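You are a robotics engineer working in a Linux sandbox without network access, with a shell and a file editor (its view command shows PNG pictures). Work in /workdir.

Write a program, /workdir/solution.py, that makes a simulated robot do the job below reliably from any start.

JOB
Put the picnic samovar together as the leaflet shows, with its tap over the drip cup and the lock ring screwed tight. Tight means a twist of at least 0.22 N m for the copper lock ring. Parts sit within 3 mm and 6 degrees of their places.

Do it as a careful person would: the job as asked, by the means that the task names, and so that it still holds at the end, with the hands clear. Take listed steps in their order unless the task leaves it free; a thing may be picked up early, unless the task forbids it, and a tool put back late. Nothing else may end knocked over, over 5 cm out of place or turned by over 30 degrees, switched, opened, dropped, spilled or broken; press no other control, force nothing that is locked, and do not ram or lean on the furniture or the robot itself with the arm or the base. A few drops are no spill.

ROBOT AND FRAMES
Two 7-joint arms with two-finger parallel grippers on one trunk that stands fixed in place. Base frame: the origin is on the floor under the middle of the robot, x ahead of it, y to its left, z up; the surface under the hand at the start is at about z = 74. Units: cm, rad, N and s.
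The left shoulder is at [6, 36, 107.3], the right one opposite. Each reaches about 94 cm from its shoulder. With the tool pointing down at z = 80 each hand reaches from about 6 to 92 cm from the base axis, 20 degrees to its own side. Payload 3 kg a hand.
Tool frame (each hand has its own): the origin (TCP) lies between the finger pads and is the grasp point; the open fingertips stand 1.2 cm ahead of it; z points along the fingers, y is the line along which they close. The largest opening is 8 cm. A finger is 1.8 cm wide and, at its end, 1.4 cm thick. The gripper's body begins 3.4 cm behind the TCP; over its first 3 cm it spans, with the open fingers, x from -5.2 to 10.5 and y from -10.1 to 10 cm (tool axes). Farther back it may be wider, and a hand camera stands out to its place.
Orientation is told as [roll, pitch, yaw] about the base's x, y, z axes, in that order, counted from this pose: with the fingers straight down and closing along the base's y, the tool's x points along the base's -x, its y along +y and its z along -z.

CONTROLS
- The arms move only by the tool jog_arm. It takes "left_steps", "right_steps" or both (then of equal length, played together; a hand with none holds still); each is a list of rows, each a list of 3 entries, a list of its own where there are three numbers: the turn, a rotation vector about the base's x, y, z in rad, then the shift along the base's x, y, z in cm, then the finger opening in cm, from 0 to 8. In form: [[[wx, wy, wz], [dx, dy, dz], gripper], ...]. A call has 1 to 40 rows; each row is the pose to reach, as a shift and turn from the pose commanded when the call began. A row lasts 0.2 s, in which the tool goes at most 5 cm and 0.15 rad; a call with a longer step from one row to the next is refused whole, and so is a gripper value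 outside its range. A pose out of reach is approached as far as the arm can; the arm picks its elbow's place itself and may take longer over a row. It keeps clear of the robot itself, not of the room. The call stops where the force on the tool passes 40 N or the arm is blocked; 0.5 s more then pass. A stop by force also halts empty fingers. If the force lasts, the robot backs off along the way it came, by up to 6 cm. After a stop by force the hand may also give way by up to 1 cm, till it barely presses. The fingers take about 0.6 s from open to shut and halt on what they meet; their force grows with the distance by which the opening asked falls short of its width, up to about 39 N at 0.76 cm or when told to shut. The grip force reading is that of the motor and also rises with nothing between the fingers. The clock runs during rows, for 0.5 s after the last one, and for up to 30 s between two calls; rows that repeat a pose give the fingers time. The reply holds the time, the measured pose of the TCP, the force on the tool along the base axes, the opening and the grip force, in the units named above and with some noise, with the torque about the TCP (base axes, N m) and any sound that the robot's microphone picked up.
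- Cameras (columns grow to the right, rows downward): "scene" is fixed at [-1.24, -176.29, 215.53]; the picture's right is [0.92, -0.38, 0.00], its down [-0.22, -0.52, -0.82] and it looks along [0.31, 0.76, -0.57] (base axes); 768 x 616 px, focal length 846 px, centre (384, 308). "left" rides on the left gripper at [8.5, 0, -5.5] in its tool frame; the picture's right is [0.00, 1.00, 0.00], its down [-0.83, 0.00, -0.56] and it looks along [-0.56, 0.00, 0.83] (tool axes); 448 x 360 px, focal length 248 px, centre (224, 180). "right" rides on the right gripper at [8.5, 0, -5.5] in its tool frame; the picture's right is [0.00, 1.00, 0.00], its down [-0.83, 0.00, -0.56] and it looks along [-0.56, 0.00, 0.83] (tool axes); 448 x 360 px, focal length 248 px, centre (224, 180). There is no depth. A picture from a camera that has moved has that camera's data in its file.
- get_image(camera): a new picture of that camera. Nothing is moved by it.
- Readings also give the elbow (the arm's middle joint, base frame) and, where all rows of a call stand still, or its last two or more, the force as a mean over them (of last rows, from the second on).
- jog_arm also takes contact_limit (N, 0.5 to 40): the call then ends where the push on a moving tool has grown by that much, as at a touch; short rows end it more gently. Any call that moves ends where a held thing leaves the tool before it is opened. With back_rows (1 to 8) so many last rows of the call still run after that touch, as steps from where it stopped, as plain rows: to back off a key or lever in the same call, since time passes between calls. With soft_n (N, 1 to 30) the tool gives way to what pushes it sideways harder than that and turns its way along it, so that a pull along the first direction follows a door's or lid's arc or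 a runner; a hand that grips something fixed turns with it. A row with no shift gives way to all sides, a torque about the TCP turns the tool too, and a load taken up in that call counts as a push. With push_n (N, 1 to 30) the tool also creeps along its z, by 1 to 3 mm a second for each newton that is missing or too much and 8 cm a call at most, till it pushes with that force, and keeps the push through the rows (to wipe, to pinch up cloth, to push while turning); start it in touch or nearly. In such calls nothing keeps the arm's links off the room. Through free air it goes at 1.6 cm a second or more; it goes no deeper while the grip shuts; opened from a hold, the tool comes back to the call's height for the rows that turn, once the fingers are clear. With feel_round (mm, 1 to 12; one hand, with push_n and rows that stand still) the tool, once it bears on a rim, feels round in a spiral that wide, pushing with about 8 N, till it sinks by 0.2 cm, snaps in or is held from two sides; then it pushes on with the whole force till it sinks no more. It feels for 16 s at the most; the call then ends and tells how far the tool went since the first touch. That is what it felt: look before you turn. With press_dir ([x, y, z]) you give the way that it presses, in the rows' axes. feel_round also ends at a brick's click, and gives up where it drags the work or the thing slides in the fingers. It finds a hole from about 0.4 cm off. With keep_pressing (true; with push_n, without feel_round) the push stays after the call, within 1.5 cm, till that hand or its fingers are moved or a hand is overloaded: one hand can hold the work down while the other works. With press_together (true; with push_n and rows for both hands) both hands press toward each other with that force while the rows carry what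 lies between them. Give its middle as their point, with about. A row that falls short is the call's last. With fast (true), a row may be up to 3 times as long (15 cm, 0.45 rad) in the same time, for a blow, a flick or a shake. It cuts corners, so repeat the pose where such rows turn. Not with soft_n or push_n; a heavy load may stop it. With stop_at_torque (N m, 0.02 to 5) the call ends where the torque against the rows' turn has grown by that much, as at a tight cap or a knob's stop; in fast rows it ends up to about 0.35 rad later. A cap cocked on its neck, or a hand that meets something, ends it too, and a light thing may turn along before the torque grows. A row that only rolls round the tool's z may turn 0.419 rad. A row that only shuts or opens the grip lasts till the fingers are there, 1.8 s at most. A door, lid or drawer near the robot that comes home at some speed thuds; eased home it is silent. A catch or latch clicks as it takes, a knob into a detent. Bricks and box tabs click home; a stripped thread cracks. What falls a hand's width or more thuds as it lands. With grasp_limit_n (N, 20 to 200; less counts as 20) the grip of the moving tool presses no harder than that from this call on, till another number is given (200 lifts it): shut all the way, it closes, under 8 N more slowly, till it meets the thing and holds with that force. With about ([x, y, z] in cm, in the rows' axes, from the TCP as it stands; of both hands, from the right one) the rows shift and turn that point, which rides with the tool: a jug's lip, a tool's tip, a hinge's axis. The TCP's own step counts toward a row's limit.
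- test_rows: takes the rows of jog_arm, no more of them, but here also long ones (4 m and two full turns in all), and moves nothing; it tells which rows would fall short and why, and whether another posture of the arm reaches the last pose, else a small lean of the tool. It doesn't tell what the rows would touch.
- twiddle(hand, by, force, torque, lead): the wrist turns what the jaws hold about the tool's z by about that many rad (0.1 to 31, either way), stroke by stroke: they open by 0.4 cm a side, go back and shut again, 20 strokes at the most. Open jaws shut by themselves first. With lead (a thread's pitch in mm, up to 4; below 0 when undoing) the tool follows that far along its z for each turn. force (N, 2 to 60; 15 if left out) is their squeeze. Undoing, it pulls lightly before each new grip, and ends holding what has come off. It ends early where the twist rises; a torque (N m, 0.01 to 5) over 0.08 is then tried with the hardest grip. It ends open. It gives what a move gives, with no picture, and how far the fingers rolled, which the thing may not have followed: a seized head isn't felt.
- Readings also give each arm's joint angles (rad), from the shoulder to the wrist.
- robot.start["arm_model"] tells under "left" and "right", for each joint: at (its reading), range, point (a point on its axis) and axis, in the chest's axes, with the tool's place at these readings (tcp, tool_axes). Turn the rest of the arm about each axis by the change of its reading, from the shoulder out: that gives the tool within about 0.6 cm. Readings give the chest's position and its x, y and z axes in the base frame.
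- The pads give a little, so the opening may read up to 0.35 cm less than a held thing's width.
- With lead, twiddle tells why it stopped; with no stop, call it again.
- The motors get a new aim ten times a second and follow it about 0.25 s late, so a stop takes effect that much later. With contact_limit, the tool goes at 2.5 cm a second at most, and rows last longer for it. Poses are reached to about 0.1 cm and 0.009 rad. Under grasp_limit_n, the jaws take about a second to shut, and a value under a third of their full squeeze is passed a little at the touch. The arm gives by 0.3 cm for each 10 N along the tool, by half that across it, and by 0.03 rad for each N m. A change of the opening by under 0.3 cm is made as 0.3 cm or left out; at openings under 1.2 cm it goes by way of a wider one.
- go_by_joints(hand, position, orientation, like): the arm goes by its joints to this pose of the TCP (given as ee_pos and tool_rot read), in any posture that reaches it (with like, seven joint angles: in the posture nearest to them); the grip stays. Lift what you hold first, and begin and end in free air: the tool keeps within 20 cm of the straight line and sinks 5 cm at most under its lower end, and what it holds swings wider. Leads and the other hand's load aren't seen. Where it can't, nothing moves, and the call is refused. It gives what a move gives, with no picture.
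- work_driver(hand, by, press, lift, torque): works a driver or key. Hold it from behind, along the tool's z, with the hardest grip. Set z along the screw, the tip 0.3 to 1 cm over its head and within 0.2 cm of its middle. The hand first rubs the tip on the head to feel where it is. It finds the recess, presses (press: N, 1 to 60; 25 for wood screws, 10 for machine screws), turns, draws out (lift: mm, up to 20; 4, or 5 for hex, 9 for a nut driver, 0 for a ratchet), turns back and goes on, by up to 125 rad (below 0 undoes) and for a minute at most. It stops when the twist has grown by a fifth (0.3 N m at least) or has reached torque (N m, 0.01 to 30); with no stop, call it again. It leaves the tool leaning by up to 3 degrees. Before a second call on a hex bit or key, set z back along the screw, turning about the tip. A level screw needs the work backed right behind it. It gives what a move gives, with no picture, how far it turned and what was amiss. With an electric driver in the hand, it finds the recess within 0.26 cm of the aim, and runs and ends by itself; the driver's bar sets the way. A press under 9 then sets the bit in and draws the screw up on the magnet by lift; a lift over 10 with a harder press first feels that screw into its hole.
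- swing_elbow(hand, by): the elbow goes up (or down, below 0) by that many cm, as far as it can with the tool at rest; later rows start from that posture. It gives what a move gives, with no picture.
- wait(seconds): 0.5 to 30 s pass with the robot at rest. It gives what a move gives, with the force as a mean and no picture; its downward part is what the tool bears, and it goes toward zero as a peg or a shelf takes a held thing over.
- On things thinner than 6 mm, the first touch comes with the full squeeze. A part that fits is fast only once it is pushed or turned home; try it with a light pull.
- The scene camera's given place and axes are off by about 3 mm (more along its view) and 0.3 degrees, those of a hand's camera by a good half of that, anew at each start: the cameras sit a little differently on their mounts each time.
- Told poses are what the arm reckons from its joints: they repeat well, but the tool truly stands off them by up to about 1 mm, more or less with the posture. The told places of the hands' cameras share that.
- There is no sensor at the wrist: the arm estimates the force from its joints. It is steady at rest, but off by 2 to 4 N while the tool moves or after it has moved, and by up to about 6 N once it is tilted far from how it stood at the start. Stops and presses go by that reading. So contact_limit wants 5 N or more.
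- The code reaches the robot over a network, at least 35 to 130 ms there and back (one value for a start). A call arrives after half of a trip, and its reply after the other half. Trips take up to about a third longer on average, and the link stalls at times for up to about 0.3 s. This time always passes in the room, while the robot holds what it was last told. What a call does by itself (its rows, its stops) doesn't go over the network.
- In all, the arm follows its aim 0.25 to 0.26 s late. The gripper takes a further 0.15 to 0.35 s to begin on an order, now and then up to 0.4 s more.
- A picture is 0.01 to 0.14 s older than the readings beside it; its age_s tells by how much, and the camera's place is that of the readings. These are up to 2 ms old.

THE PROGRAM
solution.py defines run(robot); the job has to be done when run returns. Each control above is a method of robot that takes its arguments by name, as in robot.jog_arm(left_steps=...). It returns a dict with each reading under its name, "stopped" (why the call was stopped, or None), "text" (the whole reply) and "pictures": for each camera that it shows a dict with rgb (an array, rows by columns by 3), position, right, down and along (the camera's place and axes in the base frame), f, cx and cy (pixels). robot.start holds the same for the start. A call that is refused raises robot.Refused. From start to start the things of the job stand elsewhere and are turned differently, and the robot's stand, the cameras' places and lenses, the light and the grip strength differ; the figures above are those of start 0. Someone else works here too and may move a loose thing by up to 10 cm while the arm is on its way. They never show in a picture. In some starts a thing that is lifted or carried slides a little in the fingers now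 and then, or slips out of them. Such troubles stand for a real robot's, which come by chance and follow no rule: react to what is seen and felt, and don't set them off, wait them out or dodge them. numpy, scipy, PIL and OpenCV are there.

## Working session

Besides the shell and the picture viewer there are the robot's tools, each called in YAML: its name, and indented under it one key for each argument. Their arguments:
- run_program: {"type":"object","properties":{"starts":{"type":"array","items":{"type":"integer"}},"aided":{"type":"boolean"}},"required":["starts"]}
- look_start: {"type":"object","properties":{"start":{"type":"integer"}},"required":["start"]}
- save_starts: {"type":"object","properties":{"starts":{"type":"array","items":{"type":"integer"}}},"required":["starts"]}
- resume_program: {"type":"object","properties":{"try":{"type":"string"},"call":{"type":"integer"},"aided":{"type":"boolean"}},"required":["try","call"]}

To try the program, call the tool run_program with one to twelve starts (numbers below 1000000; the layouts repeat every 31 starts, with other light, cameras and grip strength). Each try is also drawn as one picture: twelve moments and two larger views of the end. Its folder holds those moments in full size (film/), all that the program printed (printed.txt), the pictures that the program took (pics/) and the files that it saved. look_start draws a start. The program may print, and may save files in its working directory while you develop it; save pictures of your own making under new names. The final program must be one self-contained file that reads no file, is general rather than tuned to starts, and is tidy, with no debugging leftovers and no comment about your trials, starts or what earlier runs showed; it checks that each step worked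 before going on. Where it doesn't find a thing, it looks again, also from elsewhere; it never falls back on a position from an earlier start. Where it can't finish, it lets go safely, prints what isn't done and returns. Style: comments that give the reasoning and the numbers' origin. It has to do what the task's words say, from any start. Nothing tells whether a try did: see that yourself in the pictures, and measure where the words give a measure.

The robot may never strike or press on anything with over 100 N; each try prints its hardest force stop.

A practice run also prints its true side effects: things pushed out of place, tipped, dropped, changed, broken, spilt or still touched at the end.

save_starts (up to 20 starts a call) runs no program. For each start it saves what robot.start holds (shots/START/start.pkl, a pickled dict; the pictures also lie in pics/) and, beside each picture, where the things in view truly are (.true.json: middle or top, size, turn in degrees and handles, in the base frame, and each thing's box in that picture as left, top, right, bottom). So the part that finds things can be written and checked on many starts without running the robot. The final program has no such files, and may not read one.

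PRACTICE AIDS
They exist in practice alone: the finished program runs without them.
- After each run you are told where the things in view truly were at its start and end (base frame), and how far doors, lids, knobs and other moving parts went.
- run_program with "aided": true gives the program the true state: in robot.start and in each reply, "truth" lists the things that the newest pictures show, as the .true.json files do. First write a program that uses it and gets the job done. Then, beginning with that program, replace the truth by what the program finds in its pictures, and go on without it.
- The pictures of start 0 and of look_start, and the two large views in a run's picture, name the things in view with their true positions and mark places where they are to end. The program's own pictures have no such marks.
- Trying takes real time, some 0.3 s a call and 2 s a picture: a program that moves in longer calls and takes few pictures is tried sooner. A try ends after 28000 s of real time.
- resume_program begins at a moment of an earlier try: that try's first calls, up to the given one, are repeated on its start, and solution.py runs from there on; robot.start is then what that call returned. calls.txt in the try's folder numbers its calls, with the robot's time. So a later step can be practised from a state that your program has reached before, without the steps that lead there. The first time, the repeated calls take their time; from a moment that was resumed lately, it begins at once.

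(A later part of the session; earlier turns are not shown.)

```bash
cd /workdir && cat src/f_table.py
```

```text
# ---------------------------------------------------------------- the table

LEANS = (0, -0.1, -0.2, -0.3, -0.45, -0.6, 0.15)  # rad; leaning ahead adds about 3 cm of reach for each 0.2
TABLE, TRAY_FLOOR = 74.0, 0.6  # the top's height as the task gives it; a tray's floor above that
SWINGS = np.arange(-6, 6) * np.pi / 6
LEEWAY = 1.1    # cm that the fingers open beyond a toppled part's width; it is seen to about 0.2 cm
TOPPLED = 0.15  # rad of tilt from which a part no longer suits its usual grasp

# grasp: the tool's pose against the part. back: the way in which it comes from, for each cm of height.
# opening, width: of the fingers, round the part and on it. goal: the pose that the part is to get.
# usual: whether it is the grasp given in PARTS; in any other the part may turn between the pads.
Plan = collections.namedtuple("Plan", "cost arm grasp back opening width goal usual", defaults=[None] * 7)
NO_PLAN = Plan(np.inf)


def skin_of(things, spacing):
    return np.concatenate([carry(pose, shape.skin(spacing)[0]) for shape, pose in things])


def distances(points, things):
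    """How far each point is from the things, told up to 3 cm."""
    least = np.full(len(points), 3.0)
    for shape, pose in things:
        near = np.linalg.norm(points - carry(pose, shape.middle), axis=1) < shape.radius + 3
        if near.any():
            least[near] = np.minimum(least[near], shape.distance(carry(inverse(pose), points[near])))
    return least


def clearance(points, things):
    return distances(points, things).min()


def overhung(movers, things, margin=0.0):
    """Whether the things, grown by a margin, keep the movers from going straight up."""
    points = np.concatenate([np.zeros((0, 3))] + [carry(pose, shape.skin()[0] + margin * shape.skin()[1])
                                                  for shape, pose in things if shape is not TRAY])
    for shape, pose in movers:
        back, middle = inverse(pose), carry(pose, shape.middle)
        near = points[np.linalg.norm((points - middle)[:, :2], axis=1) < shape.radius]
        if shape.hides(carry(back, near), carry(back, middle - 1e4 * UP)).any():  # as seen from far below
            return True
    return False


def lowest(things):
    return skin_of(things, 0.4)[:, 2].min()


def headroom(name, pose, tool):
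    """How far the tool rises from a grasp till its fingertips, 1.2 cm ahead, are over the part."""
    return skin_of([(SHAPES[name], pose)], 0.4)[:, 2].max() - tool[2, 3] + 1.2


def hovering(name, pose, tool, back):
    """The tool's pose 5 cm before it gets round a part."""
    return shifted(tool, back * headroom(name, pose, tool) + 5 * unit(back))


def bears(lower, upper):
    return upper is not None and (upper == lower or bears(lower, PARTS[upper].on))


class Table:
    """What stands on the table, as last seen."""

    def __init__(self):
        self.trays, self.stands = [], []
        self.poses = {}   # of the parts that no hand holds
        self.traces = {}  # the poses in which parts were last known before they went missing
        self.seated = []  # the parts of the samovar so far

    def things(self, *without):
        return ([(TRAY, pose) for pose in self.trays] + [(STAND, pose) for pose in self.stands]
                + [(SHAPES[name], pose) for name, pose in self.poses.items() if name not in without])

    def due(self):
        """The part that comes next."""
        return next((name for name in PARTS if name not in self.seated), None)

    def begun(self):
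        """The parts whose turn has come: the one before them in the leaflet is seated."""
        return [name for before, name in itertools.pairwise(PARTS) if before in self.seated]

    def obstacles(self, held=None):
        """The things to keep clear of. A part that has gone missing may have dropped into its seat, or onto it."""
        return self.things() + [(SHAPES[name], self.seat(name) @ frame(at)) for name in self.begun()
                                if name not in (held, *self.poses) for at in (0, PARTS[name].entry + UP)]

    def screens(self):
        """The things that may hide a fallen part."""
        return [(FOOT_BODY if shape is SHAPES["foot"] else shape, pose) for shape, pose in self.things()]

    def loose(self):
        return [name for name in self.poses if name not in self.seated]

    def toppled(self, name):
        return bool(tilt_of(self.poses[name]) > TOPPLED)

    def imagine(self, without=(), **poses):
        """A copy of the table with some parts gone or elsewhere."""
        table = copy.copy(self)
        table.poses = {name: pose for name, pose in {**self.poses, **poses}.items() if name not in without}
        return table

    def on_tray(self, points, inset=0.0):
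        inside = [(np.abs(carry(inverse(pose), points)[:, :2]) < TRAY_HALF - inset).all(1) for pose in self.trays]
        return np.any([np.zeros(len(points), bool), *inside], 0)

    def is_spot(self, pose):
        """Whether a pose is one on a tray."""
        return self.on_tray(pose[None, :3, 3])[0]

    def level(self, points):
        """The height of the ground at the points."""
        return TABLE + TRAY_FLOOR * self.on_tray(points)

    def span(self, axis=0):
        """From where to where along x or y the top is known to be free: as far as the trays show, and 2 cm more."""
        ends = [carry(pose, (*(TRAY_HALF * corner), 0))[axis] for pose in self.trays
                for corner in itertools.product((-1, 1), repeat=2)]
        return min(ends) - 2, max(ends) + 2

    def bounds(self):
        """The corners of the ground that is searched: within reach, and not so far out that it takes in the floor."""
        if not self.trays:
            return np.array([(48, -66), (92, 66)])
        return np.array([(self.span()[0] - 3, self.span(1)[0] - 10), (92, self.span(1)[1] + 10)])

    def ground(self, step):
        """A grid of places on the ground."""
        grid = np.stack(np.meshgrid(*(np.arange(*ends, step) for ends in self.bounds().T), [0.0]), -1).reshape(-1, 3)
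        grid[:, 2] = self.level(grid)
        return grid

    def grounded(self, name, pose):
        """The pose, raised or lowered till the part bears on the ground."""
        points = skin_of([(SHAPES[name], pose)], 0.5)
        return shifted(pose, UP * (self.level(points) - points[:, 2]).max())

    def settled(self, name, pose):
        """A pose that was seen, made exact where the part stands or lies on the ground within the error of sight."""
        if name == "ring" and pose[2, 2] < 0:  # it is the same either way up
            pose = pose @ frame(2 * SHAPES[name].middle, turn([np.pi, 0, 0]))
        exact = self.grounded(name, upright(*pose[:3, 3], heading_of(pose)) if tilt_of(pose) < 0.07 else pose)
        return exact if abs(exact[2, 3] - pose[2, 3]) < 0.25 else pose

    def possible(self, name, pose, things=None):
        """Whether a part can lie so: on the ground, and neither in it nor in another part by more than a touch."""
        parts = [thing for thing in things or self.things(name) if thing[0] not in (TRAY, STAND)]
        points = skin_of([(SHAPES[name], pose)], 0.5)
        middle = points[:, :2].mean(0)
        return (np.abs(middle - np.clip(middle, *self.bounds())).max() < 3 and points[:, 2].min() > TABLE - 0.45
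                and (distances(points, parts) < 0.05).mean() <= 0.04)

    def relief(self, held):
        """A function that tells, for points, the height of the highest thing within 2 cm.

        Sight from afar is good to 1 cm, and the arm cuts corners by as much. A part that is missing
        may be anywhere, and all but the tank are under 7 cm high."""
        origin, cell = np.array([0, -100]), 0.5
        heights = np.full((260, 400), TABLE + 7 * bool(set(PARTS) - {*self.poses, held}), np.float32)

        def cells(points):
            return tuple(np.clip((points[:, :2] - origin) / cell, 0, np.array(heights.shape) - 1).astype(int).T)

        for thing in self.obstacles(held):
            points = skin_of([thing], 0.5)
            np.maximum.at(heights, cells(points), points[:, 2])
        heights = cv2.dilate(heights, cv2.getStructuringElement(cv2.MORPH_ELLIPSE, (9, 9)))
        return lambda points: heights[cells(points)]

    def seat(self, name):
        """Where a part belongs. The tank may sit a little askew on the foot; what it bears goes by the two's mean."""
        part, heading = PARTS[name], heading_of(self.poses["foot"])
        if part.on != "foot":
            heading += wrap(heading_of(self.poses["tank"]) - heading) / 2
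        return upright(*carry(self.poses[part.on], part.seat), heading)

    def off_seat(self, name):
        """A part's pose against its seat, less those turns that change nothing."""
        off, alike = inverse(self.seat(name)) @ self.poses[name], PARTS[name].alike
        spin = heading_of(off) if SHAPES[name].round else alike[np.abs(wrap(heading_of(off) - alike)).argmin()]
        return off @ upright(0, 0, 0, -spin)

    def in_seat(self, name):
        """The task allows 0.3 cm and 6 degrees; a part that has gone into its seat has less than half that play."""
        off = self.off_seat(name)
        return np.linalg.norm(off[:3, 3]) < 0.35 and tilt_of(off) < 0.07

    def reopen(self, name):
        """Counts a part's step as open again. It is taken to be in its seat till a close look tells otherwise."""
        if name in self.seated:
            self.seated.remove(name)
            self.poses[name] = upright(*self.seat(name)[:3, 3], heading_of(self.poses[name]))

    def samovar(self):
        """The parts put together so far as one shape, in the foot's frame."""
        back = inverse(self.poses["foot"])
        return Shape.joined([(SHAPES[name], back @ self.poses[name]) for name in self.seated])

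    def set(self, name, pose):
        """Notes a part's pose. In the samovar all parts shift with it, and those that it bears turn with it."""
        if name in self.seated:
            old = self.poses[name]
            for other in self.seated:
                self.poses[other] = (pose @ inverse(old) @ self.poses[other] if bears(name, other)
                                     else shifted(self.poses[other], pose[:3, 3] - old[:3, 3]))
        self.poses[name] = pose

    # ------------------------------------------------------------ ways and grasps

    def route(self, arm, goal, opening):
        """A way for the hand over all things. A load is kept low, and goes round other parts where that is lower."""
        line, relief = arm.line(arm.pose, goal), self.relief(arm.held)
        shares, slope = np.linspace(0, 1, len(line)), 1.5 if arm.held else 0.3
        across = unit(np.cross(UP, (goal - arm.pose)[:3, 3]))
        # Heights are known to 0.3 cm; the palm's and the forearm's own sizes less well.
        tips = carry(inverse(arm.pose), skin_of(arm.things()[1:] + fingers(arm.pose, opening), 1.0))
        palm, margin = PALM.skin(1.0)[0], 1.2 if arm.held else 2.5

        def need(pose):
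            groups = (carry(pose, tips), margin), (np.r_[carry(pose, palm), arm.forearm(pose)], 2.5)
            return pose[2, 3] + max((relief(points) - points[:, 2]).max() + gap for points, gap in groups)

        ways = []
        for bow in (0, 4, -4, 8, -8, 12, -12)[:7 if arm.held and len(line) > 12 else 1]:
            way = [shifted(pose, across * bow * np.sin(np.pi * share)) for pose, share in zip(line, shares)]
            for _ in range(2):  # drawing a pose within reach may bring it over other things
                needs = np.array([need(pose) for pose in way])
                needs[[0, -1]] = np.maximum(needs[[0, -1]], [arm.pose[2, 3], goal[2, 3]])
                heights = (needs - slope * len(way) * np.abs(shares[:, None] - shares)).max(1)
                way = [arm.within_reach(at_height(pose, z)) for pose, z in zip(way, heights)]
            ahead = np.array([pose[0, 3] for pose in way])
            # Near the top's edge a part that slips would end on the floor.
            risk = np.maximum(self.span()[0] + 8 - ahead, ahead + 10 - self.span()[1]).clip(0).mean() if arm.held else 0
            ways.append((heights.mean() + 0.06 * abs(bow) + risk, way))
        return min(ways, key=lambda entry: entry[0])[1]

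    def way_out(self, arm):
        """The least level shift after which a hand that has just raised its load can go straight up."""
        others = self.things(arm.held)
        points = skin_of(arm.things(), 0.5)
        for length, angle in [(0, 0), *itertools.product(np.arange(1, 9), SWINGS)]:
            slide = length * np.array([np.cos(angle), np.sin(angle), 0])
            if (not overhung([(shape, shifted(pose, slide)) for shape, pose in arm.things()], others, 0.4)
                    and all(clearance(points + slide * (k + 1) / length, others) > 0 for k in range(length))):
                return slide
        return np.zeros(3)

    def awkwardness(self, arm, tool, opening, things, rise):
        """How ill the pose suits the arm, which has to rise that far from it; infinite where it can't be taken."""
        twist = arm.sign * (arm.angles(tool)[0] - arm.bearing(tool))
        spare = min(arm.spare(tool), arm.spare(shifted(tool, UP * rise)))
        if not arm.TWIST[0] < twist < arm.TWIST[1] or spare < 0.4:
            return np.inf
        tips = skin_of(fingers(tool, opening), 0.4)
        body = np.r_[skin_of([(PALM, tool)], 0.8), arm.forearm(tool)]
        # The fingers have to pass close by; the rest of the hand is less well known, and kept farther off.
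        gaps = np.array([clearance(tips, things), clearance(body, things), body[:, 2].min() - TABLE])
        if (gaps < [0.0, 0.35, 1.0]).any() or rise and overhung([(PALM, tool), *fingers(tool, opening)], things):
            return np.inf
        beyond = body[body[:, 2] < TABLE + 25, 0].max(initial=0) - self.span()[1]  # the leaflet stands there
        return (3 * (np.maximum([1.0, 2.0, 2.0] - gaps, 0) ** 2).sum() + 0.3 * max(0, 3 - spare) ** 2
                + 0.4 * twist ** 2 + 0.2 * max(0, beyond) ** 2)

    def plan(self, name, goal, arms, tries=6):
        """The least awkward way to move a part to the goal; with no goal, to set it upright on a tray."""
        if goal is not None and not self.toppled(name):
            for cramped in (False, True):
                if (plan := self.standing_plan(name, goal, arms, cramped)).arm:
                    return plan
            if not self.is_spot(goal):  # a seat wants the usual grasp; a tray takes any
                return NO_PLAN
        plans = itertools.islice(self.toppled_plans(name, goal, arms), tries)
        return min(plans, key=lambda plan: plan.cost, default=NO_PLAN)

    def standing_plan(self, name, goal, arms, cramped=False):
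        """Where it is cramped, the fingers open less and take the drawer higher up, over a tray's rim."""
        part, pose, others = PARTS[name], self.poses[name], self.things(name)
        stops = [goal] if part.entry[2] else [goal, goal @ frame(part.entry)]
        opening, best = min(part.opening, part.width + 0.9) if cramped else part.opening, NO_PLAN
        for lean, cant, arm in itertools.product(LEANS, part.cants, arms):
            toll = 4 * abs(lean) + 12 * lean ** 2
            if toll > best.cost:
                continue
            # A lean lowers a corner of the 1.8 cm wide fingertips; the grasp rises by as much.
            rise = 0.9 * abs(np.sin(lean)) - 1.2 * (1 - np.cos(lean)) + 0.6 * (cramped and name == "drawer")
            grasps = [upright(*(part.hold + UP * rise), yaw) @ frame(axes=turn([cant, 0, 0])) @ tool_at(0, 0, lean)
                      for yaw in part.closing]
            picks = [self.awkwardness(arm, pose @ grasp, opening, self.things(), 3) for grasp in grasps]
            if toll + min(picks) >= best.cost:
                continue
            puts = [sum(self.awkwardness(arm, stop @ grasp, opening, others, part.entry[2] + 3) for stop in stops)
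                    for grasp in grasps]
            for (i, one), (j, two) in itertools.product(enumerate(part.closing), repeat=2):
                cost = toll + picks[i] + puts[j]
                if cost < best.cost and np.abs(wrap(two - one - part.alike)).min() < 1e-6:
                    end = goal @ upright(0, 0, 0, two - one)
                    best = Plan(cost, arm, grasps[i], UP, opening, part.width, end, usual=True)
        return best

    def raised(self, name, tool, width):
        """Grasps for a pinch at the TCP: the hand rises till its fingertips are free, the part still on the pads."""
        tips = np.concatenate([skin_of(fingers(tool, min(width + more, 8)), 0.4) for more in (0.4, LEEWAY)])
        tips = tips[carry(inverse(tool), tips)[:, 2] > -0.6]
        rises = max(0, (self.level(tips) + 0.05 - tips[:, 2]).max()) + np.arange(8) * 0.2
        rises = rises[(rises * abs(tool[2, 0]) < 0.75) & (rises * abs(tool[2, 2]) < 1.05 - 0.2 * (name != "key"))]
        gaps = distances((tips + UP * rises[:, None, None]).reshape(-1, 3), self.things()).reshape(-1, len(tips))
        return [inverse(self.poses[name]) @ shifted(tool, UP * rise) for rise in rises[gaps.min(1) > 0]]

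    def waist_grasps(self, name):
        """Firm grasps of a toppled part from above, with the closing line about level: (grasp, width)."""
        pose, pitches = self.poses[name], np.arange(-24, 24) * np.pi / 24
        level = np.arctan2(pose[2, 1], pose[2, 0]) + ANY
        for (point, width, face, cant), flip in itertools.product(WAISTS[name], HALF):
            # Flat faces turn to the pads by themselves, so the closing line may be a little off them to be level.
            yaws = level[:12] if face is None else [level[np.abs(wrap(level - face)).argmin()]]
            for yaw, pitch in itertools.product(yaws, pitches):
                waist = pose @ upright(0, 0, 0, yaw) @ frame(point, turn([cant, 0, 0])) @ tool_at(0, flip, pitch)
                if abs(waist[2, 1]) < 0.35 and lean_of(waist) < 1.05:
                    yield from ((grasp, width) for grasp in self.raised(name, waist, width)[:4:3])

    def rough_grasps(self, name):
        """Pinches round a toppled part's middle or ends at any yaw, in which it may turn: (cost, grasp, width)."""
        points = skin_of([(SHAPES[name], self.poses[name])], 0.3)
        order = np.argsort(points @ np.linalg.svd(points - points.mean(0), full_matrices=False)[2][0])
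        ends = [(10, points[end].mean(0)) for end in np.array_split(order, 4)[::3]]
        for (cost, point), yaw, lean in itertools.product([(0, points.mean(0)), *ends], ANY,
                                                          (0, -0.3, 0.3, -0.6, 0.6, -0.8, -1.0)):
            tool = tool_at(point, yaw, lean)
            x, y, z = carry(inverse(tool), points).T
            between = y[(np.abs(x) < 0.9) & (np.abs(z) < 1.2)]
            if len(between) and 0.9 < (width := np.ptp(between)) < 7.3:
                tool = tool @ frame((0, between.min() + width / 2, 0))
                yield from ((cost, grasp, width) for grasp in self.raised(name, tool, width)[:1])

    def toppled_ways(self, name, goal):
        """Grasps of a toppled part, and the pose that it is to get: (cost, grasp, width, pose).

        To set it upright, the hand leans one way at the pick and the other way after. It can swing by about
        1.5 rad, and a part that needs more is let go as near upright as can be."""
        pose = self.poses[name]
        if goal is not None and self.is_spot(goal):
            yield from ((10 + cost, grasp, width, goal) for cost, grasp, width in self.rough_grasps(name))
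        for grasp, width in self.waist_grasps(name):
            if goal is not None:
                if (lean := lean_of(goal @ grasp)) < 1.4:
                    yield 4 * lean ** 2, grasp, width, goal
                continue
            for lean in (np.arctan2(grasp[2, 0], -grasp[2, 2]), -0.3, -0.45, -0.6, -0.8, 0.7, 0.85, 1.0, 1.15):
                tool = tool_at(0, heading_of(pose @ grasp @ tool_at(0)), lean)
                end = tool @ inverse(grasp)
                floor = lowest([(SHAPES[name], end), *fingers(tool, width)])
                if (abs(lean) < 1.4 and tilt_of(end) < max(0.1, tilt_of(pose) - 0.9)
                        and lowest([(PALM, tool)]) > floor + 0.6):
                    yield 20 * tilt_of(end) + 4 * lean ** 2, grasp, width, shifted(end, -UP * floor)

    def toppled_plans(self, name, goal, arms):
        """Those ways of moving a toppled part that the arms can go, the ones with less lean first."""
        pose = self.poses[name]
        ways = sorted(((toll + 4 * lean_of(pose @ grasp) ** 2, grasp, width, end)
                       for toll, grasp, width, end in self.toppled_ways(name, goal)), key=lambda way: way[0])
        for (toll, grasp, width, end), arm in itertools.product(ways, arms):
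            tool, opening = pose @ grasp, min(width + LEEWAY, 8)
            cost, back = toll + self.awkwardness(arm, tool, opening, self.things(), 0), tool[:3, 2] / tool[2, 2]
            if cost == np.inf or arm.spare(shifted(tool, UP * 2)) < 0.4:
                continue
            over = arm.within_reach(hovering(name, pose, tool, back))
            approach = [(tool + share * (over - tool), share == 1) for share in (0.2, 0.4, 0.6, 1)]
            if any(self.awkwardness(arm, at, opening, self.things(), top) == np.inf for at, top in approach):
                continue
            if not arm.can_follow(over, tool):
                continue
            spins = PARTS[name].alike if tilt_of(end) < TOPPLED else ONE
            ends = self.spots(name, end, SWINGS) if goal is None else [end @ upright(0, 0, 0, spin) for spin in spins]
            rated = ((self.awkwardness(arm, end @ grasp, opening, self.things(name), 5), end) for end in ends)
            for put, end in itertools.islice((entry for entry in rated if entry[0] < 30), 3):
                if arm.can_follow(over, tool, *(shifted(p, UP * 5) for p in (tool, end @ grasp)), end @ grasp):
                    yield Plan(cost + put, arm, grasp, back, opening, width, end, usual=False)
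                    break

    def spots(self, name, pose, swings=ONE):
        """Poses on the trays with room for the fingers round a part, those first that ask the least way and turn.

        pose: how it is to lie, on a ground at z = 0. swings: the turns that it may be given."""
        shape, others = SHAPES[name], [thing for thing in self.things(name) if thing[0] is not TRAY]
        grid = [(x, y, TRAY_FLOOR) for x in np.arange(-10, 11, 2.5) for y in np.arange(-9, 10, 3)]
        places = np.concatenate([carry(tray, grid) for tray in self.trays])
        options = itertools.product(places[distances(places + UP, others) >= 3], swings)
        pose = shifted(pose, carry(pose, shape.middle) * [-1, -1, 0])
        room = 0.9 if name == "tank" else 1.8  # which is taken by its chimney, over its own middle
        for place, swing in sorted(options, key=lambda option: np.linalg.norm(option[0] - self.poses[name][:3, 3])
                                   + 5 * abs(option[1])):
            spot = upright(*place, swing) @ pose
            points = skin_of([(shape, spot)], 0.7)
            if (self.on_tray(points[points[:, 2] < TABLE + 2.5], 1.5).all() and clearance(points, others) > room
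                    and not overhung([(shape, spot)], others, room)):
                yield spot

    def as_it_lies(self, name):
        """A part's pose, on a ground at z = 0."""
        return shifted(self.poses[name], -UP * lowest([(SHAPES[name], self.poses[name])]))

    def aside(self, name, goal, arms):
        """The part to move first, and a spot for it, so that the hands can get at this one: itself or another."""
        handy = []
        spots = list(itertools.islice(self.spots(name, self.as_it_lies(name), SWINGS), 600 * (name != "foot")))
        if self.toppled(name) or name != "key":  # which would hardly keep standing on its plug
            for spot in (spots[k] for k in thinned(len(spots), 80)):
                if len(handy) < 8 and self.imagine(**{name: spot}).plan(name, goal, arms, tries=1).arm:
                    if self.plan(name, spot, arms).arm:
                        return name, spot
                    handy.append(spot)
        for aim in (goal, *handy[::3]):
            for move in self.clearings(name, aim, arms):
                return move
        # Failing that it is moved anyhow, upright if that can be done: it may well come to lie better.
        for spot in [None] * self.toppled(name) + [spots[k] for k in thinned(len(spots), 12)]:
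            if self.plan(name, spot, arms).arm:
                return name, spot
        raise Mishap(f"neither hand can take the {name} where it lies")

    def clearings(self, name, goal, arms):
        """Other parts that keep this one from going to the goal, each with a spot where it would not."""
        # The key needs its stand; of the others, the large ones are left standing where that will do.
        gone = {other for other in self.loose() if other not in (name, "key") and not self.toppled(other)}
        if not self.imagine(gone).plan(name, goal, arms).arm:
            return
        for other in sorted(gone, key=lambda other: -SHAPES[other].radius):
            if self.imagine(gone - {other}).plan(name, goal, arms).arm:
                gone.remove(other)
        for other in sorted(gone, key=lambda other: SHAPES[other].radius):
            swings = ONE if SHAPES[other].round else SWINGS
            for spot in itertools.islice(self.spots(other, self.as_it_lies(other), swings), 60):
                if (self.plan(other, spot, arms).arm
                        and self.imagine(gone - {other}, **{other: spot}).plan(name, goal, arms).arm):
                    yield other, spot

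    def plan_twist(self, arms):
        """The least awkward way to turn the ring: its cost, the arm that turns, the arm that holds the
        tank, and that one's pose against the tank, from the side at the handle nearest to it."""
        plans, over_ring = [], tool_at(self.poses["ring"][:3, 3] + PARTS["ring"].hold)
        for (turner, holder), lean in itertools.product((arms, arms[::-1]), (-1.1, -1.0, -0.9)):
            grasp = tool_at(np.multiply(HANDLE, (1, holder.sign, 1)), -holder.sign * np.pi / 2, lean)
            cost = sum(self.awkwardness(holder, self.poses["tank"] @ grasp @ frame((0, 0, -back)), 8,
                                        self.things("tank"), 0) for back in (0, 6))
            # The turning hand has to point straight down, so it can't lean for more reach.
            spare = turner.spare(over_ring)
            cost += 5 * (lean + 1.1) + (2 * max(0, 2 - spare) ** 2 if spare > 0.3 else np.inf)
            plans.append((cost, turner, holder, grasp))
        return min(plans, key=lambda plan: plan[0])

    def rehearse(self, site, arms):
        """How awkward the steps with little choice of grasp would be with the foot at that site."""
        trial, cost = self.imagine(foot=site), 0
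        for name in ("cup", "drawer", "grate", "tank", "key", "lid", "ring"):
            if name in ("drawer", "key") and name in self.loose() and not self.toppled(name):
                cost += trial.standing_plan(name, trial.seat(name), arms).cost
            trial.poses[name] = trial.seat(name)
        return cost + trial.plan_twist(arms)[0]

    def site(self, arms):
        """Where the foot is to stand: near where it is, with room for the hands and in reach of both."""
        foot, others = self.poses["foot"], self.things("foot", *self.seated)
        drawer = frame(np.add(PARTS["drawer"].seat, PARTS["drawer"].entry))
        room = skin_of([(SHAPES["foot"], np.eye(4)), (SHAPES["drawer"], drawer)], 0.7)
        front, sites = min(self.span()[0], carry(foot, room)[:, 0].min()), []
        for dx, dy, swing in itertools.product(*[np.arange(-12, 13) * 1.5] * 2, np.arange(-4, 5) * 0.12):
            site = upright(foot[0, 3] + dx, foot[1, 3] + dy, TABLE, heading_of(foot) + swing)
            spare = min(arm.spare(tool_at(site[:3, 3] + 22 * UP)) for arm in arms)
            cost = 0.5 * np.hypot(dx, dy) + 4 * abs(swing) + 5 * bool(dx or dy or swing)
            sites.append((cost + max(0, 1 - spare) ** 2 + 15 * max(0, abs(heading_of(site)) - 0.25), site))
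        rehearsed = []
        for cost, site in sorted(sites, key=lambda entry: entry[0]):
            points = carry(site, room)
            if points[:, 0].min() >= front - 1e-6 and clearance(points, others) > 1.3:
                rehearsed.append((cost + self.rehearse(site, arms), site))
                if sum(entry[0] < np.inf for entry in rehearsed) == 20 or len(rehearsed) == 300:
                    break
        cost, site = min(rehearsed, key=lambda entry: entry[0], default=(np.inf, None))
        if cost == np.inf:
            raise Mishap("there is no free place for the foot")
        return site
```

```bash
cd /workdir && sed -n 1,350p src/g_job.py
```

```text
# ---------------------------------------------------------------- the job

SURE, DOUBTFUL = 0.42, 0.3  # supports: a part's true outline gets 0.5 to 0.9, a wrong one about CHANCE
# Places of the TCP, 30 cm over the table. The first three show all of it; the others look behind things.
LOOKOUTS = [(60, -32), (60, 30), (60, 1), (64, -52), (64, 52), (70, -16), (70, 16), (50, -12), (50, 12)]
TWIST = 0.37  # N m: the 0.22 asked for, and 2.5 times the noise of a difference of two readings
STROKE = 4.1  # rad of the wrist's 5.7, well clear of its stops
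ASKEW = np.radians(3)  # a part turned by more is set right: half of what the task allows
TRIES = 7  # for each of the leaflet's steps


def shows_in_seat(name, seen):
    """An empty seat's own edges lend a part up to 0.33 of support. The grate, deep in shade, may get little more."""
    return seen.support > (DOUBTFUL if name == "grate" else SURE)


class Job:
    def __init__(self, robot):
        self.robot, self.table = robot, Table()
        self.arms = [Arm(robot, side, self.table.traces) for side in ("left", "right")]
        self.site = None    # where the foot was last found to stand well
        self.tight = False  # whether the lock ring has taken its twist

    # ------------------------------------------------------------ getting about

    def travel(self, arm, goal, opening=None):
        """Straight up, across and straight down."""
        way = self.table.route(arm, goal, opening or arm.width)
        if way[0][2, 3] > arm.pose[2, 3] + 0.5:
            arm.move(way[0], step=2.0 if arm.held else 3.0, rest=0)
        arm.move(*way[1:], opening=opening, step=3.0 if arm.held else 4.0, rest=0)
        arm.move(goal, step=2.0)

    def park(self, arm):
        """Takes a hand back to its own side, off the table."""
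        place = tool_at((46, 40 * arm.sign, TABLE + 31))
        if np.linalg.norm((place - arm.pose)[:3, 3]) > 3:
            self.travel(arm, place)
        if arm.swivelled:
            arm.unswivel()

    def other(self, arm):
        return self.arms[arm is self.arms[0]]

    def hover(self, name, plan):
        """Brings the open fingers 5 cm over a part, the other hand being out of the way."""
        self.park(self.other(plan.arm))
        pose = self.table.poses[name]
        place = hovering(name, pose, pose @ plan.grasp, plan.back)
        self.travel(plan.arm, plan.arm.within_reach(place), opening=plan.opening)

    def view_from(self, tool, arm=None):
        """A view with the tool at that pose, or as near it as reach and room allow."""
        arm = arm or self.arms[int(tool[1, 3] < 0)]
        if abs(self.other(arm).pose[1, 3] - tool[1, 3]) < 45:
            self.park(self.other(arm))
        if arm.swivelled:
            self.park(arm)
        tool = arm.within_reach(tool)
        while clearance(skin_of([(PALM, tool), *fingers(tool, 8)], 1.0), self.table.obstacles()) < 2:
            tool = arm.within_reach(shifted(tool, (-0.5, 0, 1)))
        self.travel(arm, tool, opening=8)
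        return arm.look()

    def front_view(self, arm):
        """A view from over the drip cup, which shows the foot, the tank and its tap together."""
        return self.view_from(self.table.poses["foot"] @ tool_at((-13, 0, 27)), arm)

    def circle(self, shape, pose, yaws=(-1.1, 0, 1.1)):
        """Close views of a thing from several sides; from this height it is in the middle of the picture."""
        return [self.view_from(tool_at(carry(pose, shape.middle) + UP * (7 + shape.radius), yaw)) for yaw in yaws]

    # ------------------------------------------------------------ finding things

    def survey(self):
        """Looks over the whole table, from more and more places while something is missing."""
        table, wanted, views, searched = self.table, self.table.due(), [], 0
        trusted = set() if table.poses else set(PARTS)  # before anything has happened, all parts stand upright
        for x, y in LOOKOUTS:
            views.append(self.view_from(tool_at((x, y, TABLE + 30))))
            # The parts' heights go by the trays, so these have to be known first.
            if len(views) >= 3 and (searched or self.find_trays(views)):
                if not searched:
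                    self.confirm(views)
                    trusted |= set(table.poses) - {wanted}
                self.find_parts(views, views[searched:])
                searched = len(views)
                if len(table.poses) == len(PARTS):
                    break
        if not searched:
            raise Mishap("the two trays are nowhere to be seen")
        if "foot" not in table.poses:
            raise Mishap("the foot is nowhere to be seen")
        for name in sorted(set(PARTS) - {"foot", *table.seated}, key=lambda name: -SHAPES[name].radius):
            if name not in trusted or name not in table.poses:
                self.study(name, views)
        if wanted not in table.poses:
            raise Mishap(f"the {wanted} is nowhere to be seen")

    def find_trays(self, views):
        """Tells whether the views show both trays. Their rims are faint and partly hidden, so less support will do."""
        found = [search(view, TRAY, headings(TRAY, np.pi), Table().ground, []) for view in views]
        poses = self.table.trays + [pose for merit, pose in found if merit > DOUBTFUL]
        trays = []
        for seen in sorted((fit(views, TRAY, pose, resting(TRAY, pose, 0.4)) for pose in poses), key=weight)[::-1]:
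            if seen.support > DOUBTFUL and all(np.linalg.norm((seen.pose - tray)[:2, 3]) > 26 for tray in trays):
                trays.append(at_height(seen.pose, TABLE))
        if len(trays) >= 2:
            self.table.trays = trays[:2]
        return len(trays) >= 2

    def confirm(self, views):
        """Finds the samovar again, and forgets the loose parts that are not where they were."""
        table = self.table
        if table.seated:
            shape, pose, others = table.samovar(), table.poses["foot"], table.things(*table.seated)
            seen = fit(views, shape, pose, resting(shape, pose, 0.4), others)
            if seen.support < SURE:
                merit, pose = max((search(view, shape, headings(shape), table.ground, []) for view in views),
                                  key=lambda entry: entry[0])
                if merit > seen.support:
                    seen = fit(views, shape, pose, resting(shape, pose, 0.4), others)
            table.set("foot", at_height(seen.pose, TABLE))
        for name in table.loose():
            pose = table.traces[name] = table.poses.pop(name)
            seen = fit(views, SHAPES[name], pose, resting(SHAPES[name], pose, 0.2), table.things())
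            if seen.support > SURE and seen.share > 0.3:
                table.poses[name] = at_height(seen.pose, pose[2, 3])

    def find_parts(self, views, fresh):
        """Searches the fresh views for missing parts that stand upright, and judges what it finds by all views."""
        table = self.table
        # The large parts come first, so that their edges can't be taken for the small ones'.
        for names in (("foot", "tank", "lid", "pot"), PARTS, PARTS):
            found, others = [], table.things()
            known = {*table.poses, *["key"] * len(table.stands)}  # the key can stand nowhere but in its stand
            for name, view in itertools.product([name for name in names if name not in known], fresh):
                shape, span = (KEY_IN_STAND, np.pi) if name == "key" else (SHAPES[name], 2 * np.pi)
                merit, pose = search(view, shape, headings(shape, span), table.ground, others)
                if merit > SURE:
                    seen = fit(views, shape, pose, resting(shape, pose, 0.2), others)
                    found.append((merit + 2 * seen.support, name, table.grounded(name, seen.pose)))
            for _, name, pose in sorted(found, key=lambda entry: -entry[0]):
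                if name not in table.poses and table.possible(name, pose):
                    table.poses[name] = pose
                    table.stands += [pose] * (name == "key")

    def study(self, name, views):
        """Looks closely at each place where a part may be, till it is found, lying in whatever way.

        These are: where it seems to stand, where it was last known, its seat, where the views show its colour."""
        table, shape = self.table, SHAPES[name]
        guesses = [table.poses.pop(name)] if name in table.poses else []
        if name in table.traces and not (guesses and apart(shape, guesses[0], table.traces[name]) < 2):
            guesses.append(table.grounded(name, table.traces[name]))
        seat = table.seat(name) if name in table.begun() else None
        guesses += [seat] * (seat is not None)
        guesses += [frame(at - shape.middle) for at in stray_places(views, shape, table.ground, table.things())[:3]]
        for guess in guesses:
            close, middle, screens = self.circle(shape, guess), carry(guess, shape.middle), table.screens()
            if guess is seat:  # there it lies in front of the samovar, which must not be masked out
                poses = tumbled(close, shape, middle, lambda points: seat[2, 3], [])
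            else:
                strays = stray_places(close, shape, table.ground, table.things())
                places = [middle] + [place for place in strays if np.linalg.norm(place - middle) < 12][:1]
                poses = [pose for place in places for pose in tumbled(close, shape, place, table.level, screens)]
            sightings = [fit(close, shape, pose, adrift(shape, 0.25), screens) for pose in (guess, *poses)]
            # Most parts land upright, and the dark drawer looks much the same upside down.
            for seen in sorted(sightings, key=lambda seen: -weight(seen) * (1 + 0.1 * (tilt_of(seen.pose) < TOPPLED))):
                pose = table.settled(name, seen.pose)
                home = seat is not None and table.imagine(**{name: pose}).in_seat(name)
                if shows_in_seat(name, seen) if home else seen.support > SURE and table.possible(name, pose, screens):
                    table.poses[name] = pose
                    return

    def locate(self, name, views, slide, load=(), least=DOUBTFUL):
        """Measures a part anew, near where it was last seen. Standing, its height is known better than seen."""
        shape, pose = SHAPES[name], self.table.poses[name]
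        toppled = self.table.toppled(name)
        seen = fit(views, shape, pose, adrift(shape, slide / 2) if toppled else resting(shape, pose, slide),
                   [*self.table.things(name), *load])
        if seen.share > 0.15:  # else it is too well hidden to tell anything
            if seen.support < least:
                raise Mishap(f"the {name} is not where it was")
            self.table.set(name, at_height(seen.pose, pose[2, 3]) if not toppled else seen.pose)
        return seen

    def recognise(self, name, view):
        """Makes sure from close by of what was seen from afar: which part it is, and which way it faces."""
        table = self.table
        seen, others = self.locate(name, [view], 0.35), table.things(name)
        pose = table.poses[name]
        if name in table.seated or table.toppled(name):
            return seen
        if name in ("tank", "pot"):  # a tap in view is worth over 100 points; without it the headings tie
            table.poses[name] = at_height(righted(view, SHAPES[name], seen, others, 50).pose, pose[2, 3])
        for rival in LOOKALIKES * (name in LOOKALIKES):
            if rival != name and rival not in table.seated:
                better = fit([view], SHAPES[rival], pose, resting(SHAPES[rival], pose, 0.5), others)
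                if better.support > seen.support + 0.15:
                    table.poses[rival] = table.grounded(rival, better.pose)
                    del table.poses[name]
                    raise Mishap(f"what was taken for the {name} is the {rival}")
        return seen

    def watch(self, view, names, least=CHANCE):
        """Makes sure that none of these parts has been moved, as far as they are in full view."""
        for name in names:
            shape, pose = SHAPES[name], self.table.poses[name]
            seen = fit([view], shape, pose, resting(shape, pose, 0.25), self.table.things(name))
            if seen.share > 0.7 and seen.support < least:
                raise Mishap(f"the {name} is not where it was")

    def locate_held(self, arm, view):
        """Measures the held part anew. Between the pads it mostly slides along them and tips round their axis."""
        shape, expected = SHAPES[arm.held], arm.pose @ arm.grip
        firm, slid = (fit([view], shape, expected, spread, self.table.things(), about=arm.pose)
                      for spread in ([0.06, 0.04, 0.06, 0.005, 0.01, 0.01],
                                     [0.35, 0.05, 0.45, 0.2 / shape.radius, 0.1, 0.04]))
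        # While it sits firmly, its height is known better from where it was taken than by sight.
        seen = firm._replace(pose=at_height(firm.pose, expected[2, 3]))
        if slid.support > firm.support + 0.06 or abs(firm.pose[2, 3] - expected[2, 3]) > 0.25:
            seen = slid
        if seen.support < DOUBTFUL:
            raise Mishap(f"the {arm.held} has shifted in the fingers")
        arm.grip = inverse(arm.pose) @ seen.pose

    # ------------------------------------------------------------ taking and placing

    def take(self, name, goal):
        """Grasps and lifts a part so that it can go to the goal, after moving aside what is in the way."""
        table = self.table
        for _ in range(5):
            plan = table.plan(name, goal, self.arms)
            if not plan.arm:
                self.shift(*table.aside(name, goal, self.arms))
                continue
            self.hover(name, plan)
            expected = table.poses[name]
            seen = self.recognise(name, plan.arm.look())
            if apart(SHAPES[name], expected, table.poses[name]) < 1.0:
                self.grasp(name, plan, max(DOUBTFUL, 0.6 * seen.support))
                self.draw_out(plan.arm)
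                return plan
        raise Mishap(f"the {name} can't be got at")

    def grasp(self, name, plan, least=DOUBTFUL):
        table, arm = self.table, plan.arm

        def over(height):
            return arm.within_reach(shifted(table.poses[name] @ plan.grasp, plan.back * height))

        # Someone may move the part at any time, so it is looked for again just over it and between the fingers.
        for height in (headroom(name, table.poses[name], over(0)) + 0.8, 0):
            if arm.feel(over(height), 8) and arm.pose[2, 3] > over(height + 0.25)[2, 3]:
                raise Mishap(f"the fingers met something over the {name}")
            view = arm.look()
            self.locate(name, [view], 0.1, least=least if height else DOUBTFUL)
        self.watch(view, {"foot", *table.loose()})
        if np.linalg.norm((over(0) - arm.pose)[:3, 3]) > 0.15:
            arm.feel(over(0), 8)
        with contextlib.suppress(Mishap):  # a part that is jammed may set off a force stop, and yet be held
            arm.fingers_to(0)
        narrowest, widest = (plan.width - 0.3, plan.width + 0.3) if plan.usual else (0.2, plan.width + 0.5)
        if not narrowest < arm.width < widest:
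            arm.fingers_to(plan.opening)
            raise Mishap(f"the fingers missed the {name}")
        pose = table.poses[name]
        arm.held, arm.grip, arm.source = name, inverse(arm.pose) @ pose, (pose, arm.pose, plan.opening)
        arm.grip[1, 3] -= (arm.grip @ plan.grasp)[1, 3]  # closing has drawn it to the middle between the pads
        if name not in table.seated:
            del table.poses[name]

    def draw_out(self, arm):
        """Raises the held part slowly out of whatever it stands in: the key's stand is 1.2 cm deep."""
        if arm.held == "drawer":  # it can't rise while it is part way in its slot
            seat = self.table.seat("drawer")
            x, y, _ = (inverse(seat) @ arm.pose @ arm.grip)[:3, 3] - PARTS["drawer"].entry
            if abs(x) < 1 and 0 < y < 8:
                arm.move(shifted(arm.pose, -y * seat[:3, 1]), step=0.5, rest=0)
        arm.move(arm.within_reach(shifted(arm.pose, UP * 1.5)), step=0.7, rest=0)
        if (slide := self.table.way_out(arm)).any():  # from under a handle, say; nor is it to be put back there
            arm.move(arm.within_reach(shifted(arm.pose, slide)), step=0.7, rest=0)
            home, tool, opening = arm.source
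            arm.source = shifted(home, slide), shifted(tool, slide), opening

    def let_go(self, arm, z):
        """Opens the fingers and draws them up; the part settles at that height, and upright if it nearly is."""
        name, pose = arm.held, arm.pose @ arm.grip
        room = headroom(name, pose, arm.pose)
        self.table.set(name, upright(*pose[:2, 3], z, heading_of(pose)) if tilt_of(pose) < 0.4 else at_height(pose, z))
        arm.held = None
        arm.fingers_to(arm.source[2])
        arm.move(shifted(arm.pose, UP * 0.5), arm.within_reach(shifted(arm.pose, UP * (room + 4))), step=1.5)

    def set_down(self, arm, tool, z):
        """Lowers the held part with the tool at that pose, till the ground bears it."""
        arm.move(arm.within_reach(shifted(tool, UP * 1.2)), step=0.7)
        arm.feel(arm.within_reach(shifted(tool, UP * -0.6)), 12 if arm.held == "foot" else 6)  # the foot weighs 13 N
        self.let_go(arm, z)

    def tool_for(self, arm, goal, planned):
        """The tool's pose that gives the held part that pose; the planned one where it can't make up for a tip."""
        tool, others = goal @ inverse(arm.grip), self.table.things(arm.held)
        if self.table.awkwardness(arm, tool, arm.width, others, 2) < np.inf and arm.can_follow(shifted(tool, UP)):
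            return tool
        return planned

    def shift(self, name, spot):
        """Moves a part to another place on the table; a toppled one, with no place given, to where it can stand."""
        table, plan = self.table, self.take(name, spot)
        arm, tool = plan.arm, plan.goal @ inverse(plan.arm.grip)
        if name == "foot":  # it stays between the trays, and passes over their rims at this height
            arm.move(arm.within_reach(shifted(tool, UP * 2.0)), step=1.0)
        else:
            self.travel(arm, arm.within_reach(shifted(tool, UP * 2.5)))
            with contextlib.suppress(Mishap):
                self.locate_held(arm, arm.look())
                tool = self.tool_for(arm, plan.goal, tool)
        self.set_down(arm, tool, plan.goal[2, 3])
        if not plan.usual:
            table.traces[name] = table.poses.pop(name)
            self.study(name, [])
            if name not in table.poses:
                raise Mishap(f"the {name} has rolled away")

    def put_back(self, arm):
        """Sets the held part down where it came from."""
        home, tool, _ = arm.source
        if arm.held not in self.table.seated:
            self.draw_out(arm)
            tool = self.tool_for(arm, home, tool)
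            self.travel(arm, arm.within_reach(shifted(tool, UP * 2.5)))
        self.set_down(arm, tool, home[2, 3])

    def put(self, arm, goal):
        """Brings the held part into its seat, measuring both anew on the way down."""
        table, name, part = self.table, arm.held, PARTS[arm.held]
        inward, views = -unit(part.entry), []
        spin = upright(0, 0, 0, heading_of(goal) - heading_of(table.seat(name)))
        # A part that stops on its seat's rim is short by the entry's whole depth; heights are known to 0.15 cm.
        home = np.clip(np.linalg.norm(part.entry) / 3, 0.2, 0.3)
        # The drawer is slid in 0.08 cm over its floor, which is half of its play.
        start, lift = (0.4 * UP, 0 * UP) if part.entry[2] else (0.08 * UP, 0.08 * UP)

        def tool(offset):
            return table.seat(name) @ frame(offset) @ spin @ inverse(arm.grip)

        def way():
            return table.seat(name)[:3, :3] @ inward
```

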